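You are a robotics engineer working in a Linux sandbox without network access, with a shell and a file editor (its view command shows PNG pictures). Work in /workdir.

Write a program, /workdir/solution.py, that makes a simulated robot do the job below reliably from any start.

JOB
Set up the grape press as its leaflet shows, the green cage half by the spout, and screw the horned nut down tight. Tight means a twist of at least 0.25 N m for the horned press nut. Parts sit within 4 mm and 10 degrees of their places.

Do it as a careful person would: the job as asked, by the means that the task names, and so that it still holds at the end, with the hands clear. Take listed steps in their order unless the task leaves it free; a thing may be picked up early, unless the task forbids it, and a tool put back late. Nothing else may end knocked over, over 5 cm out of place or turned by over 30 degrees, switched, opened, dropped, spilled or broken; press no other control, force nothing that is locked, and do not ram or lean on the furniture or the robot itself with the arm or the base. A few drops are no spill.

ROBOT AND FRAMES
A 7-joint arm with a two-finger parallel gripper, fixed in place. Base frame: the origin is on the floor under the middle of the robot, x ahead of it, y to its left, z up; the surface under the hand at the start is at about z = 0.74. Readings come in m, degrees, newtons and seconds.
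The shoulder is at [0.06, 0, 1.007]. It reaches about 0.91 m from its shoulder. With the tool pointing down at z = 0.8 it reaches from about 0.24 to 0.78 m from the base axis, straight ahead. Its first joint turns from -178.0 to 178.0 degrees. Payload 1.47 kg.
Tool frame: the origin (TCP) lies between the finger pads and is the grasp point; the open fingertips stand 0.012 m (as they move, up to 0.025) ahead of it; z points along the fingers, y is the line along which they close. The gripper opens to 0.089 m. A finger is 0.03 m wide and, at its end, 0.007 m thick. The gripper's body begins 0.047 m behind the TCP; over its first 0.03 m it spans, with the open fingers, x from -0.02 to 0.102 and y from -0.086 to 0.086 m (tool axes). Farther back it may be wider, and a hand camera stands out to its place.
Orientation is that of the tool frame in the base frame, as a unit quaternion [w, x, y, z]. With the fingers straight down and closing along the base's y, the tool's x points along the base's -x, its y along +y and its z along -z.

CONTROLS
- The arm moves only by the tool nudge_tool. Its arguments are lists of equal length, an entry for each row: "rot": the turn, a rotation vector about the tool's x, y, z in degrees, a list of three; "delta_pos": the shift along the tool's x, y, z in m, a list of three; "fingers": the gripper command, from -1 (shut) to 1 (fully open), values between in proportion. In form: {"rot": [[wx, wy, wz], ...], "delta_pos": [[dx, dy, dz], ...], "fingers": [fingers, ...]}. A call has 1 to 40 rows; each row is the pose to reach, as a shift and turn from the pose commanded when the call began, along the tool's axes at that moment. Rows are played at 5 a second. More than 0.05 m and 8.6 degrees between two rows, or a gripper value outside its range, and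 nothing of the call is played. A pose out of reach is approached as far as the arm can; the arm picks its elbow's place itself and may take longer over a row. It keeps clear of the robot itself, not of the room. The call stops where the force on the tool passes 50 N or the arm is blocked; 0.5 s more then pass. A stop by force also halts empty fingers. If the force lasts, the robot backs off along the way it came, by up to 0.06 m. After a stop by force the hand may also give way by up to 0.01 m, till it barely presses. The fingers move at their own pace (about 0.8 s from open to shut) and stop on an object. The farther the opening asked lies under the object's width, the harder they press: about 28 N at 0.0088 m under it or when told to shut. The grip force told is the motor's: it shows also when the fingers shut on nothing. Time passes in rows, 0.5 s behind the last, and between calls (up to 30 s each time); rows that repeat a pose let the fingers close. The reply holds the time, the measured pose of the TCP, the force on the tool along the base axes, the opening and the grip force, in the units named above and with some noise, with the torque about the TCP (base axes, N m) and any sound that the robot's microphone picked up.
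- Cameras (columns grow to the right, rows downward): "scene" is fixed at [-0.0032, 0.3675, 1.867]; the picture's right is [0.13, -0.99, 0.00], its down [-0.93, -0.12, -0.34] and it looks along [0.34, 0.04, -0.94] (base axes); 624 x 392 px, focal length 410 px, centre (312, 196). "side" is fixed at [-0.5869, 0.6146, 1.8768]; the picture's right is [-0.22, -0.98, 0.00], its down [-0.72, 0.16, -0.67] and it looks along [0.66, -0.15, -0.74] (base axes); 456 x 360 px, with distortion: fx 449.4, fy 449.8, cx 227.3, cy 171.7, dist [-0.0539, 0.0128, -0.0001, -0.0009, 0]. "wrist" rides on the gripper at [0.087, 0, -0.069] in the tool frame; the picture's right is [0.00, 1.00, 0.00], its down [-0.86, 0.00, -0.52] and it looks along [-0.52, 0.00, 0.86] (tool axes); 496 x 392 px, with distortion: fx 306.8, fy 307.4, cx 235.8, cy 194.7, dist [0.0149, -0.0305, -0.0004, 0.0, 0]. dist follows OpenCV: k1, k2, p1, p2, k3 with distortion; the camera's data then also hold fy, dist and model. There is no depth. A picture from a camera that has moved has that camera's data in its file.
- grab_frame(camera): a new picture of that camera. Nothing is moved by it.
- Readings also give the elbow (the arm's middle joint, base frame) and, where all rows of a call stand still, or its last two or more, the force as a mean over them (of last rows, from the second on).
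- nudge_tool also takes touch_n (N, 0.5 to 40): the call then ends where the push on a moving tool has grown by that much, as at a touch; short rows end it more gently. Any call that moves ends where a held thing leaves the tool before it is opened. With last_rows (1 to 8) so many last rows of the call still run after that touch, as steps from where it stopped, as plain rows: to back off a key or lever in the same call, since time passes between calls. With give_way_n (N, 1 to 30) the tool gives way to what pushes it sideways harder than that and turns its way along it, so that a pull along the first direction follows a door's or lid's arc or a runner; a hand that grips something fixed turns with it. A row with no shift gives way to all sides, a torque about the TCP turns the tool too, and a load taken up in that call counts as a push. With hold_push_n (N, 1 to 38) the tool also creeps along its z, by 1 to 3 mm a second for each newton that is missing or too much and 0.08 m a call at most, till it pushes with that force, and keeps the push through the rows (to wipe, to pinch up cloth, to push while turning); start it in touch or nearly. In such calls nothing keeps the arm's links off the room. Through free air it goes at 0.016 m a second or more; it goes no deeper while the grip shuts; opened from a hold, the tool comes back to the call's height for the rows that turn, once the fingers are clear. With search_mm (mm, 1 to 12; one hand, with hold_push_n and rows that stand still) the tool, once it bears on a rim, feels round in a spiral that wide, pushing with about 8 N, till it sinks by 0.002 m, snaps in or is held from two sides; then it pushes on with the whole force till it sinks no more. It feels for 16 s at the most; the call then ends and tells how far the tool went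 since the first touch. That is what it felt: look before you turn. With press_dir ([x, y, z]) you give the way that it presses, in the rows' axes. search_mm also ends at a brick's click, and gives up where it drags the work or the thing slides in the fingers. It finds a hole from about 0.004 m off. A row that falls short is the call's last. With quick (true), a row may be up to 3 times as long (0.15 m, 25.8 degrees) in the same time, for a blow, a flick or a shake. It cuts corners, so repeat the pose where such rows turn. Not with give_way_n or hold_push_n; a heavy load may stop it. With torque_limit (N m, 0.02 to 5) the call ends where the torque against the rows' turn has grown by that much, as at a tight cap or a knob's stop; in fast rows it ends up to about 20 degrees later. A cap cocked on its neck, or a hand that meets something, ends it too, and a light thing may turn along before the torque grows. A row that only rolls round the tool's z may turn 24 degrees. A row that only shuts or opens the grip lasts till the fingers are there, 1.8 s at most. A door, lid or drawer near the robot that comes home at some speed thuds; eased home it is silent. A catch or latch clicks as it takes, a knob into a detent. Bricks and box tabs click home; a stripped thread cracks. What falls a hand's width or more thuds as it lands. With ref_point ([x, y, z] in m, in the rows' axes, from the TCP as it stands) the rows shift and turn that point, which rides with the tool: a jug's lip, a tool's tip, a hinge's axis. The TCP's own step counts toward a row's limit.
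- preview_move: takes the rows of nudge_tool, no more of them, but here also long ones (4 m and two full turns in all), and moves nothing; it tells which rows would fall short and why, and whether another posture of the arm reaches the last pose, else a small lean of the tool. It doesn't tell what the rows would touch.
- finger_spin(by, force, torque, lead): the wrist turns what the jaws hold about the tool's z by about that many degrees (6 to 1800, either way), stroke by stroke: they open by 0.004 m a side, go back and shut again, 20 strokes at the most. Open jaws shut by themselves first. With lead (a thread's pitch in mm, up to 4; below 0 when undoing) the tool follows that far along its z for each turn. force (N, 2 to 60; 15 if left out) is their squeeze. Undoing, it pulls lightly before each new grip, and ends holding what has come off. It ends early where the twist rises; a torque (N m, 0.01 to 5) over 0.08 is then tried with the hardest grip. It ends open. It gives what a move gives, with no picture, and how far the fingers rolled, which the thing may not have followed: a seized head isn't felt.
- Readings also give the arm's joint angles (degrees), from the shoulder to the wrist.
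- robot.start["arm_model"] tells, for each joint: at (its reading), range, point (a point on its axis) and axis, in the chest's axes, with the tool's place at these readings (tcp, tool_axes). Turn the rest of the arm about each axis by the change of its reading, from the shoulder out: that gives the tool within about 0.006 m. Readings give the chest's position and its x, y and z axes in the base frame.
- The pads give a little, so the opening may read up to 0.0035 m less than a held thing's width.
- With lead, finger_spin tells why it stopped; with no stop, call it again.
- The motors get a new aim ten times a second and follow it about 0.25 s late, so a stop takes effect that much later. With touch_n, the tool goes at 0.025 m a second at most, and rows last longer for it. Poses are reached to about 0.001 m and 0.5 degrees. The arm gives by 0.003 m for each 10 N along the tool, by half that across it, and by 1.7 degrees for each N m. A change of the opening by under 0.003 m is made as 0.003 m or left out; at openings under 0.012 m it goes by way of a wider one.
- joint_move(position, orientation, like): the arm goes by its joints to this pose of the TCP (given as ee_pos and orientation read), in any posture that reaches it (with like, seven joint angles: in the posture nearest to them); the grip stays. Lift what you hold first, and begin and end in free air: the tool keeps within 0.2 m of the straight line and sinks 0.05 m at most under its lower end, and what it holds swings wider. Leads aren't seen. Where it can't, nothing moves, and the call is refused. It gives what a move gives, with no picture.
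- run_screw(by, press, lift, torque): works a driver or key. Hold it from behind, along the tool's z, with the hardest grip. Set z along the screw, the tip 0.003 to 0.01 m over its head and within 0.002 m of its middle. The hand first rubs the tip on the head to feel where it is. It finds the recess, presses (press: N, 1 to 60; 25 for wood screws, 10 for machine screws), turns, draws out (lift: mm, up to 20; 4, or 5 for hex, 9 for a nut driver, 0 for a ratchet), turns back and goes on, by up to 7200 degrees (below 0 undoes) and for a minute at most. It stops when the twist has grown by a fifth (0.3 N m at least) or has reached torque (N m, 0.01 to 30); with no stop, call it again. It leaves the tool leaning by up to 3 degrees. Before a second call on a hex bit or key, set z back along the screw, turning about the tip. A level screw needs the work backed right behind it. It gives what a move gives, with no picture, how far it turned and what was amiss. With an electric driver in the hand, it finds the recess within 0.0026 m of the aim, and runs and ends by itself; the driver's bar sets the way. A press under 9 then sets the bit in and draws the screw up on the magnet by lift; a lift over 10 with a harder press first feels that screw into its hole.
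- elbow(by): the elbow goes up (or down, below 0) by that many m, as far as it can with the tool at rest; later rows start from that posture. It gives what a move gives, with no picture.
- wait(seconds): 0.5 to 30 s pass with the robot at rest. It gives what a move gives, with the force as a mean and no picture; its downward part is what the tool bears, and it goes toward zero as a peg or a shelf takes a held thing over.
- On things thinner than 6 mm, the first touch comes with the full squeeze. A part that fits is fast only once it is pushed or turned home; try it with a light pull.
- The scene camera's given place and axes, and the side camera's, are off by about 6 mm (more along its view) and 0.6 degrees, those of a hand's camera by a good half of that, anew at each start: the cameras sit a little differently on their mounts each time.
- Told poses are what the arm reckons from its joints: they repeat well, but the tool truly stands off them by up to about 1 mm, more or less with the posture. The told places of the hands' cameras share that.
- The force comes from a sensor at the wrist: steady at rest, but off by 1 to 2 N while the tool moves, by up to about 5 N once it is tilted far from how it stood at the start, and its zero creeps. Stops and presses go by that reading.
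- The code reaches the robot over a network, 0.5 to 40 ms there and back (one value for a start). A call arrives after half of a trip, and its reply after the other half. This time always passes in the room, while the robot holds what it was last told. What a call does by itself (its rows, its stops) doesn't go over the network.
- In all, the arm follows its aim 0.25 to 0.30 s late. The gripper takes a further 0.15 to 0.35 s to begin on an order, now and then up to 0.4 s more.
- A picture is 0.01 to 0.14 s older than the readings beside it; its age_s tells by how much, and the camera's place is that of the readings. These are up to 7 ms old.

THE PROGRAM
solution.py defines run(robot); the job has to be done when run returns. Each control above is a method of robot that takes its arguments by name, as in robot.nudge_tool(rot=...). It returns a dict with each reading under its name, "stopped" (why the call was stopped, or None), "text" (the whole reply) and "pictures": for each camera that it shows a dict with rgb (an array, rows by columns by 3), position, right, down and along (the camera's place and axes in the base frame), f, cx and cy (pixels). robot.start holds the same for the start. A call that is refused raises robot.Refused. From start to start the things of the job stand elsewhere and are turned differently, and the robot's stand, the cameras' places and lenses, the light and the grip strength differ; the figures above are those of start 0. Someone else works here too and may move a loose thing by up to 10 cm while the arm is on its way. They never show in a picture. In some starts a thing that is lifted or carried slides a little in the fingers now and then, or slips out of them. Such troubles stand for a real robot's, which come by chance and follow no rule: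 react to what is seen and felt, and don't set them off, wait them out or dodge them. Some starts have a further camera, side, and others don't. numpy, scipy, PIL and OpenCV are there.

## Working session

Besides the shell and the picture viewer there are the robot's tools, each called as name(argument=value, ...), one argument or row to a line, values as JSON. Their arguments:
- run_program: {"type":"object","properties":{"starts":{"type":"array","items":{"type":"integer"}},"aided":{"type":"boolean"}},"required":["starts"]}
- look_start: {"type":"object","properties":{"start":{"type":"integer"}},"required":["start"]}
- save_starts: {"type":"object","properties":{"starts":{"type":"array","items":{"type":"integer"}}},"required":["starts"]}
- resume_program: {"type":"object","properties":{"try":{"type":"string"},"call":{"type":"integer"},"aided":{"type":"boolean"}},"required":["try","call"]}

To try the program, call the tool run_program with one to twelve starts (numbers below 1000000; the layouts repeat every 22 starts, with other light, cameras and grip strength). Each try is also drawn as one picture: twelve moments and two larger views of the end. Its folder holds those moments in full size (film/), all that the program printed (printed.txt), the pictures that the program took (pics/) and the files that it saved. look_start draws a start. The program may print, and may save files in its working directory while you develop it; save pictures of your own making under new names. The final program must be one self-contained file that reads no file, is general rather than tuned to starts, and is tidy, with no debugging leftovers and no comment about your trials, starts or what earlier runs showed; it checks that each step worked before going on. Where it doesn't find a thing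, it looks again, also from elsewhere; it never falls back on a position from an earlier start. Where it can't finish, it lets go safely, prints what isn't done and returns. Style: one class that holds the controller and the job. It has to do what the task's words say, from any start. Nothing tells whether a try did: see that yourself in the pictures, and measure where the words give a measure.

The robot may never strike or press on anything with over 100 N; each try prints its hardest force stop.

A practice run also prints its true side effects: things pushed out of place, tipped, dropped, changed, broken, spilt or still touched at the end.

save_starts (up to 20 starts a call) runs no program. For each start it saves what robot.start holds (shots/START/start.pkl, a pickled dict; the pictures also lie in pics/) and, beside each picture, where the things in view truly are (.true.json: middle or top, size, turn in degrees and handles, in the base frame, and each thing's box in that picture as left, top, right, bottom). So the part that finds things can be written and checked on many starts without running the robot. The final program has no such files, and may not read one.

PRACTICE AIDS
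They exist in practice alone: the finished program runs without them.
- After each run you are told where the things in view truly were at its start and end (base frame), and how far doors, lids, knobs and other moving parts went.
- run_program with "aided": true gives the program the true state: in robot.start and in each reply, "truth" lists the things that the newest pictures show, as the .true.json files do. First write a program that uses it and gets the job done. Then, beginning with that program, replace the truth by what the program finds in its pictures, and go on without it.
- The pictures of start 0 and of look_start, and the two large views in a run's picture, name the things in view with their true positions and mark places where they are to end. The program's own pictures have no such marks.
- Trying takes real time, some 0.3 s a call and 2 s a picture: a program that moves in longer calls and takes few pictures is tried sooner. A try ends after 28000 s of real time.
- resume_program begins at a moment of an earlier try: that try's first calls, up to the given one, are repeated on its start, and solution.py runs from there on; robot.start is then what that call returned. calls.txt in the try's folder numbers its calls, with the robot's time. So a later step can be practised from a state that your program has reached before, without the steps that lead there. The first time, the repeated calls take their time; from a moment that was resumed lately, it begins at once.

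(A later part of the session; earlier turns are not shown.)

```bash
cd /workdir && cmp solution.py runs/060_start132/solution.py && echo same; ls runs/060_start125/pics | tail -20 | tr '\n' ' '; echo; ls runs/060_start132/pics | wc -l; head -3 runs/060_start132/printed.txt
```

```text
same
390_wrist.json 390_wrist.png 394_wrist.json 394_wrist.png 400_wrist.json 400_wrist.png 403_wrist.json 403_wrist.png 406_wrist.json 406_wrist.png 409_wrist.json 409_wrist.png 412_wrist.json 412_wrist.png 415_wrist.json 415_wrist.png 419_wrist.json 419_wrist.png 422_wrist.json 422_wrist.png 
994
Looking again: the fingers closed to 0 mm on the block.
Looking again: the block slipped out of the fingers.
Looking again: a seated part does not show in its place.
```

View /workdir/runs/060_start125/film.png

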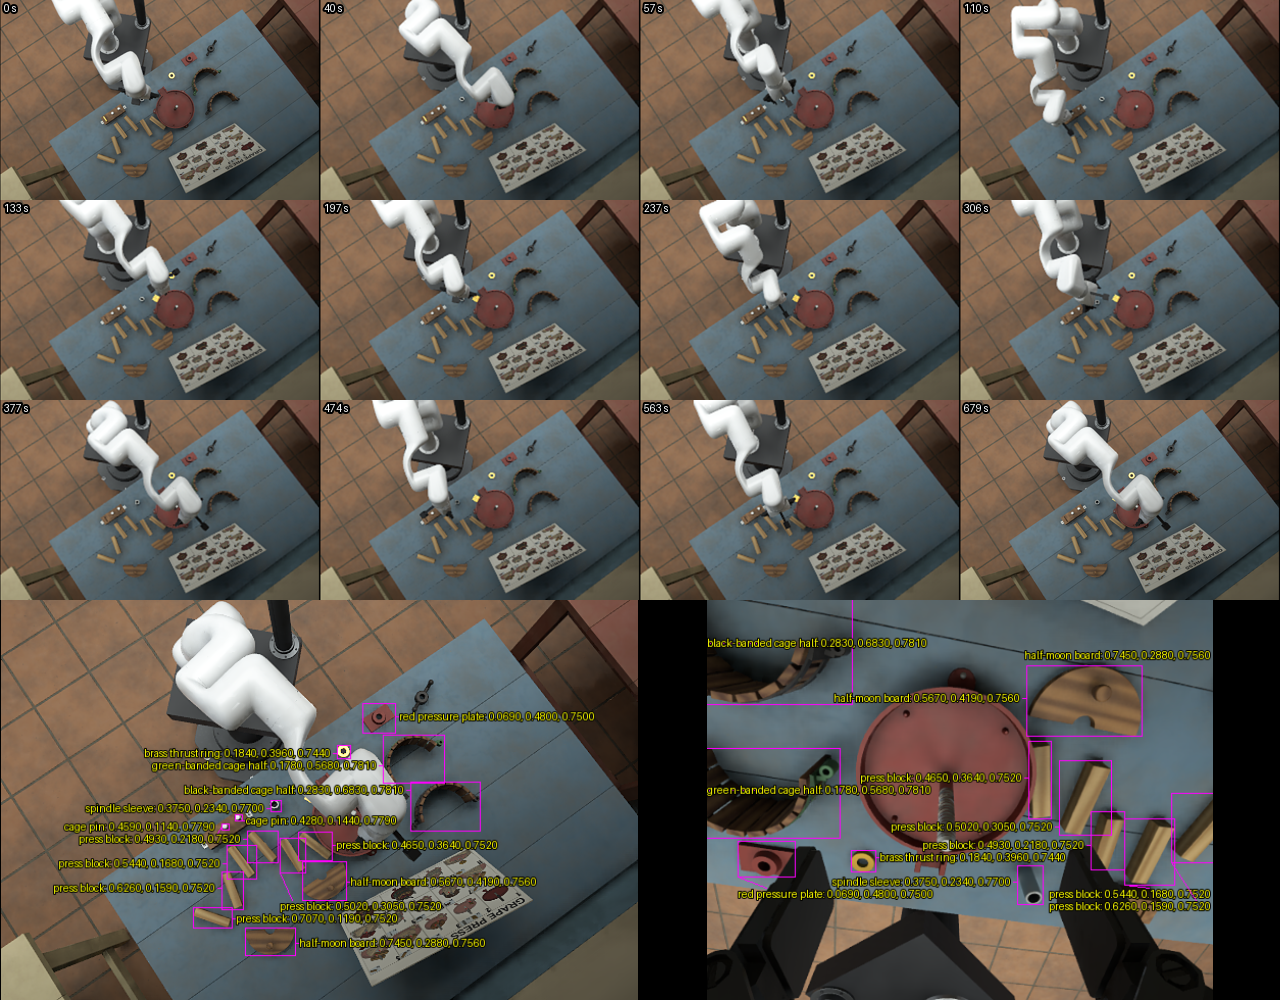

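View /workdir/runs/060_start132/film.png

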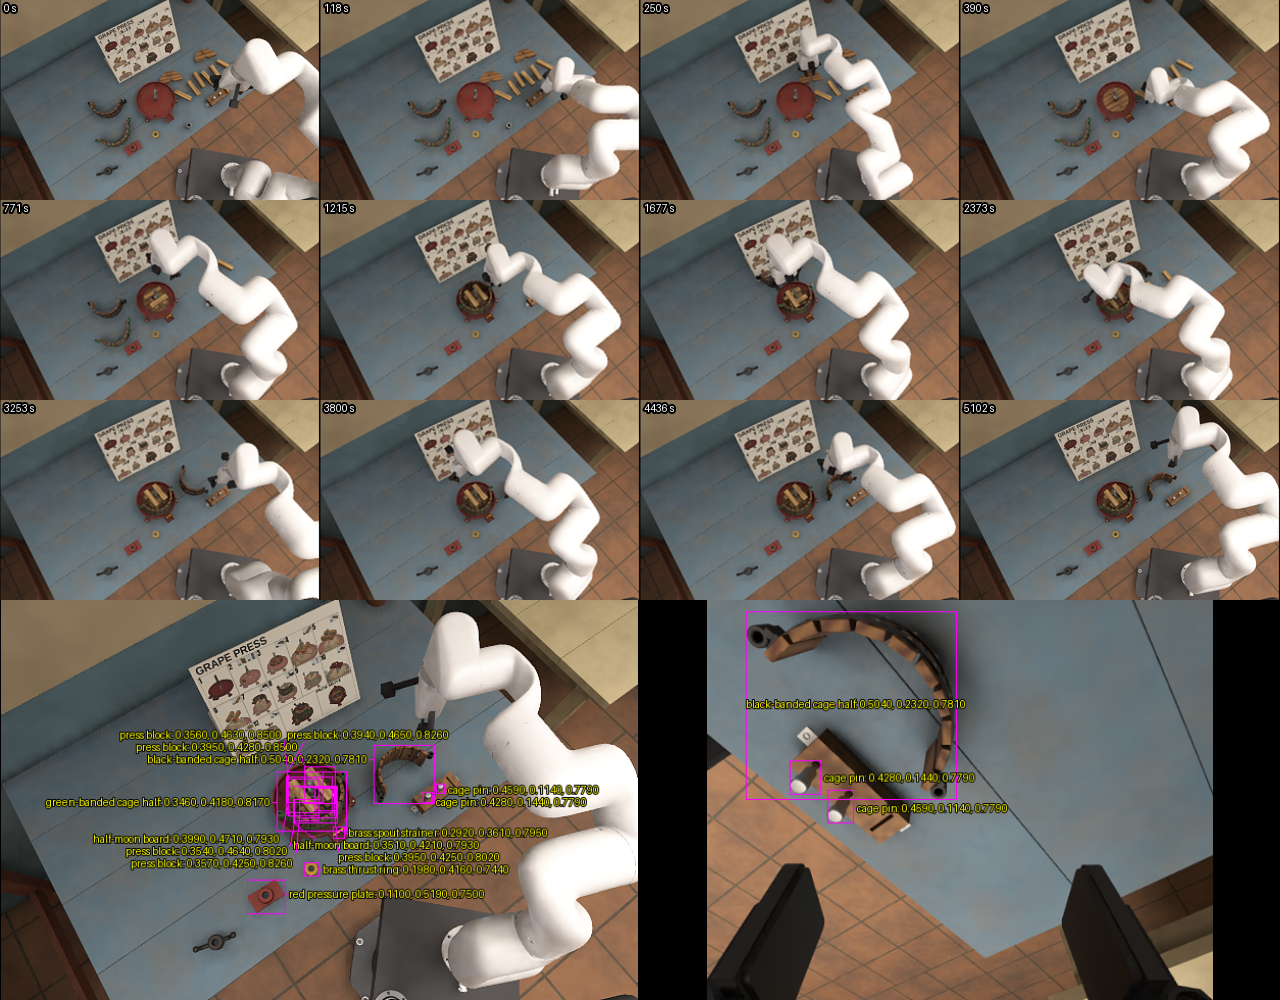

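```bash
cd /workdir; cmp solution.py solution_final_bak11.py && echo same; wc -l solution.py
```

```text
same
1938 solution.py
```

run_program(
  starts=[134,135],
)

```text
start 134: the program ran to its end; ended at 1596 s after 847 calls; force stops 0; side effects: none; picture: runs/061_start134/film.png
truly, at the start (base frame, m): black-banded cage half middle [0.309, 0.763, 0.781], turned -73.0 degrees; green-banded cage half middle [0.157, 0.641, 0.781], turned -56.0 degrees; half-moon board middle [0.535, 0.421, 0.756], turned -38.0 degrees; half-moon board middle [0.697, 0.213, 0.756], turned -56.0 degrees; press block middle [0.424, 0.3, 0.752], turned 59.0 degrees; press block middle [0.477, 0.244, 0.752], turned 43.0 degrees; press block middle [0.552, 0.235, 0.752], turned 49.0 degrees; press block middle [0.572, 0.179, 0.752], turned 51.0 degrees; press block middle [0.592, 0.124, 0.752], turned 55.0 degrees; press block middle [0.616, 0.04, 0.752], turned 39.0 degrees; spindle sleeve middle [0.295, 0.22, 0.77], turned -67.0 degrees; red pressure plate middle [0.113, 0.505, 0.75], turned -54.0 degrees; brass thrust ring middle [0.222, 0.399, 0.744], turned -75.0 degrees; cage pin middle [0.428, 0.144, 0.779], turned -45.0 degrees; cage pin middle [0.459, 0.114, 0.779], turned -45.0 degrees; brass spout strainer middle [0.495, 0.078, 0.775], turned 45.0 degrees
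truly, at the end (base frame, m): black-banded cage half middle [0.401, 0.472, 0.817], turned 135.0 degrees; green-banded cage half middle [0.349, 0.419, 0.817], turned -45.0 degrees; half-moon board middle [0.398, 0.47, 0.792], turned -45.0 degrees; half-moon board middle [0.35, 0.421, 0.792], turned 134.0 degrees; press block middle [0.394, 0.424, 0.802], turned -140.0 degrees; press block middle [0.355, 0.465, 0.802], turned -140.0 degrees; press block middle [0.393, 0.464, 0.826], turned 136.0 degrees; press block middle [0.357, 0.425, 0.826], turned -44.0 degrees; press block middle [0.355, 0.463, 0.85], turned 46.0 degrees; press block middle [0.395, 0.427, 0.85], turned 47.0 degrees; spindle sleeve middle [0.375, 0.445, 0.806], turned -7.0 degrees; red pressure plate middle [0.375, 0.445, 0.872], turned 137.0 degrees; brass thrust ring middle [0.376, 0.445, 0.886], turned -164.0 degrees; cage pin middle [0.443, 0.377, 0.833], turned -180.0 degrees; cage pin middle [0.307, 0.514, 0.833], turned -15.0 degrees; brass spout strainer middle [0.292, 0.362, 0.795], turned -45.0 degrees
Looking again: a seated part does not show in its place.
The press is set up and tight.

start 135: the program ran to its end; ended at 4525 s after 3520 calls; force stops 0; side effects: none; picture: runs/061_start135/film.png
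truly, at the start (base frame, m): black-banded cage half middle [0.216, 0.715, 0.781], turned -34.0 degrees; green-banded cage half middle [0.178, 0.548, 0.781], turned -52.0 degrees; half-moon board middle [0.534, 0.42, 0.756], turned -60.0 degrees; half-moon board middle [0.713, 0.317, 0.756], turned -25.0 degrees; press block middle [0.432, 0.317, 0.752], turned 50.0 degrees; press block middle [0.443, 0.252, 0.752], turned 33.0 degrees; press block middle [0.537, 0.258, 0.752], turned 38.0 degrees; press block middle [0.549, 0.171, 0.752], turned 34.0 degrees; press block middle [0.584, 0.122, 0.752], turned 43.0 degrees; press block middle [0.637, 0.067, 0.752], turned 46.0 degrees; spindle sleeve middle [0.348, 0.214, 0.77], turned -61.0 degrees; red pressure plate middle [0.096, 0.461, 0.75], turned -54.0 degrees; brass thrust ring middle [0.227, 0.316, 0.744], turned -51.0 degrees; cage pin middle [0.428, 0.144, 0.779], turned -45.0 degrees; cage pin middle [0.459, 0.114, 0.779], turned -45.0 degrees; brass spout strainer middle [0.495, 0.078, 0.775], turned 45.0 degrees
truly, at the end (base frame, m): black-banded cage half middle [0.216, 0.715, 0.781], turned -34.0 degrees; green-banded cage half middle [0.178, 0.548, 0.781], turned -52.0 degrees; half-moon board middle [0.534, 0.42, 0.756], turned -60.0 degrees; half-moon board middle [0.713, 0.317, 0.756], turned -25.0 degrees; press block middle [0.432, 0.317, 0.752], turned 50.0 degrees; press block middle [0.443, 0.252, 0.752], turned 33.0 degrees; press block middle [0.537, 0.258, 0.752], turned 38.0 degrees; press block middle [0.549, 0.171, 0.752], turned 34.0 degrees; press block middle [0.584, 0.122, 0.752], turned 43.0 degrees; press block middle [0.637, 0.067, 0.752], turned 46.0 degrees; spindle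 sleeve middle [0.348, 0.214, 0.77], turned -61.0 degrees; red pressure plate middle [0.096, 0.461, 0.75], turned -54.0 degrees; brass thrust ring middle [0.227, 0.316, 0.744], turned -51.0 degrees; cage pin middle [0.428, 0.144, 0.779], turned -45.0 degrees; cage pin middle [0.459, 0.114, 0.779], turned -45.0 degrees; brass spout strainer middle [0.495, 0.078, 0.775], turned 44.0 degrees
Looking again: the strainer did not go down to its seat.
Looking again: the strainer did not go down to its seat.
Looking again: the strainer did not go down to its seat.
Looking again: the strainer did not go down to its seat.
Looking again: the strainer did not go down to its seat.
Looking again: the strainer did not go down to its seat.
Looking again: the strainer did not go down to its seat.
Looking again: the strainer did not go down to its seat.
Looking again: the strainer did not go down to its seat.
Looking again: the strainer did not go down to its seat.
Looking again: the strainer did not go down to its seat.
Stopping: the strainer did not go down to its seat.
Not done: strainer in the spout, sleeve on the spindle, back board, front board, block of layer 1, block of layer 1, block of layer 2, block of layer 2, block of layer 3, block of layer 3, black cage half, green cage half, first pin, second pin, pressure plate, thrust ring, horned nut, tightening the nut.
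```

```bash
cd /workdir; cmp solution.py solution_final_bak11.py && echo same; ls runs/061_start135 | head
```

```text
same
calls.txt
film
film.png
pics
printed.txt
solution.py
```

View /workdir/runs/061_start135/film.png

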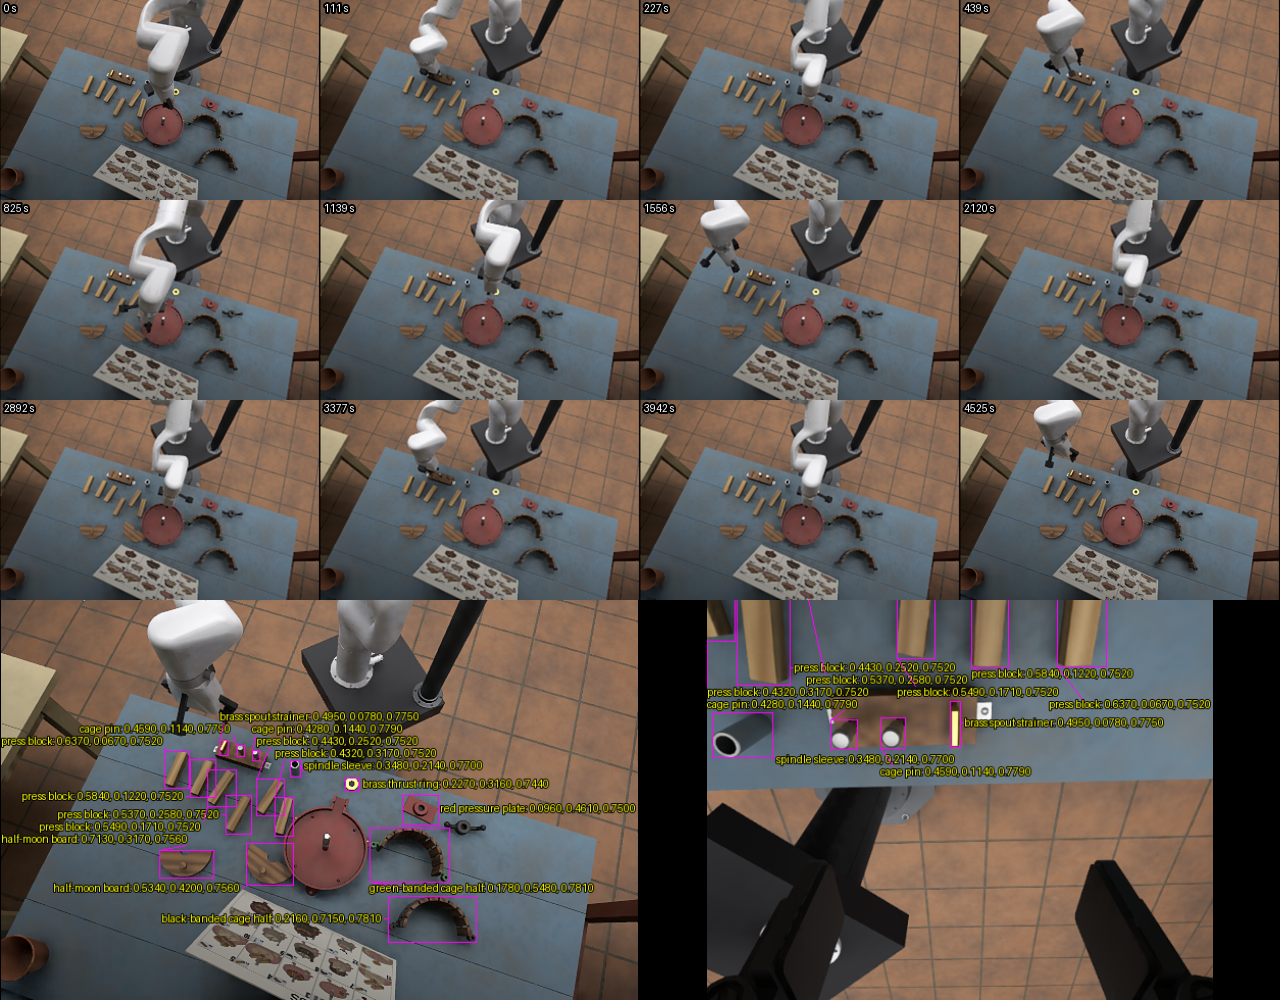

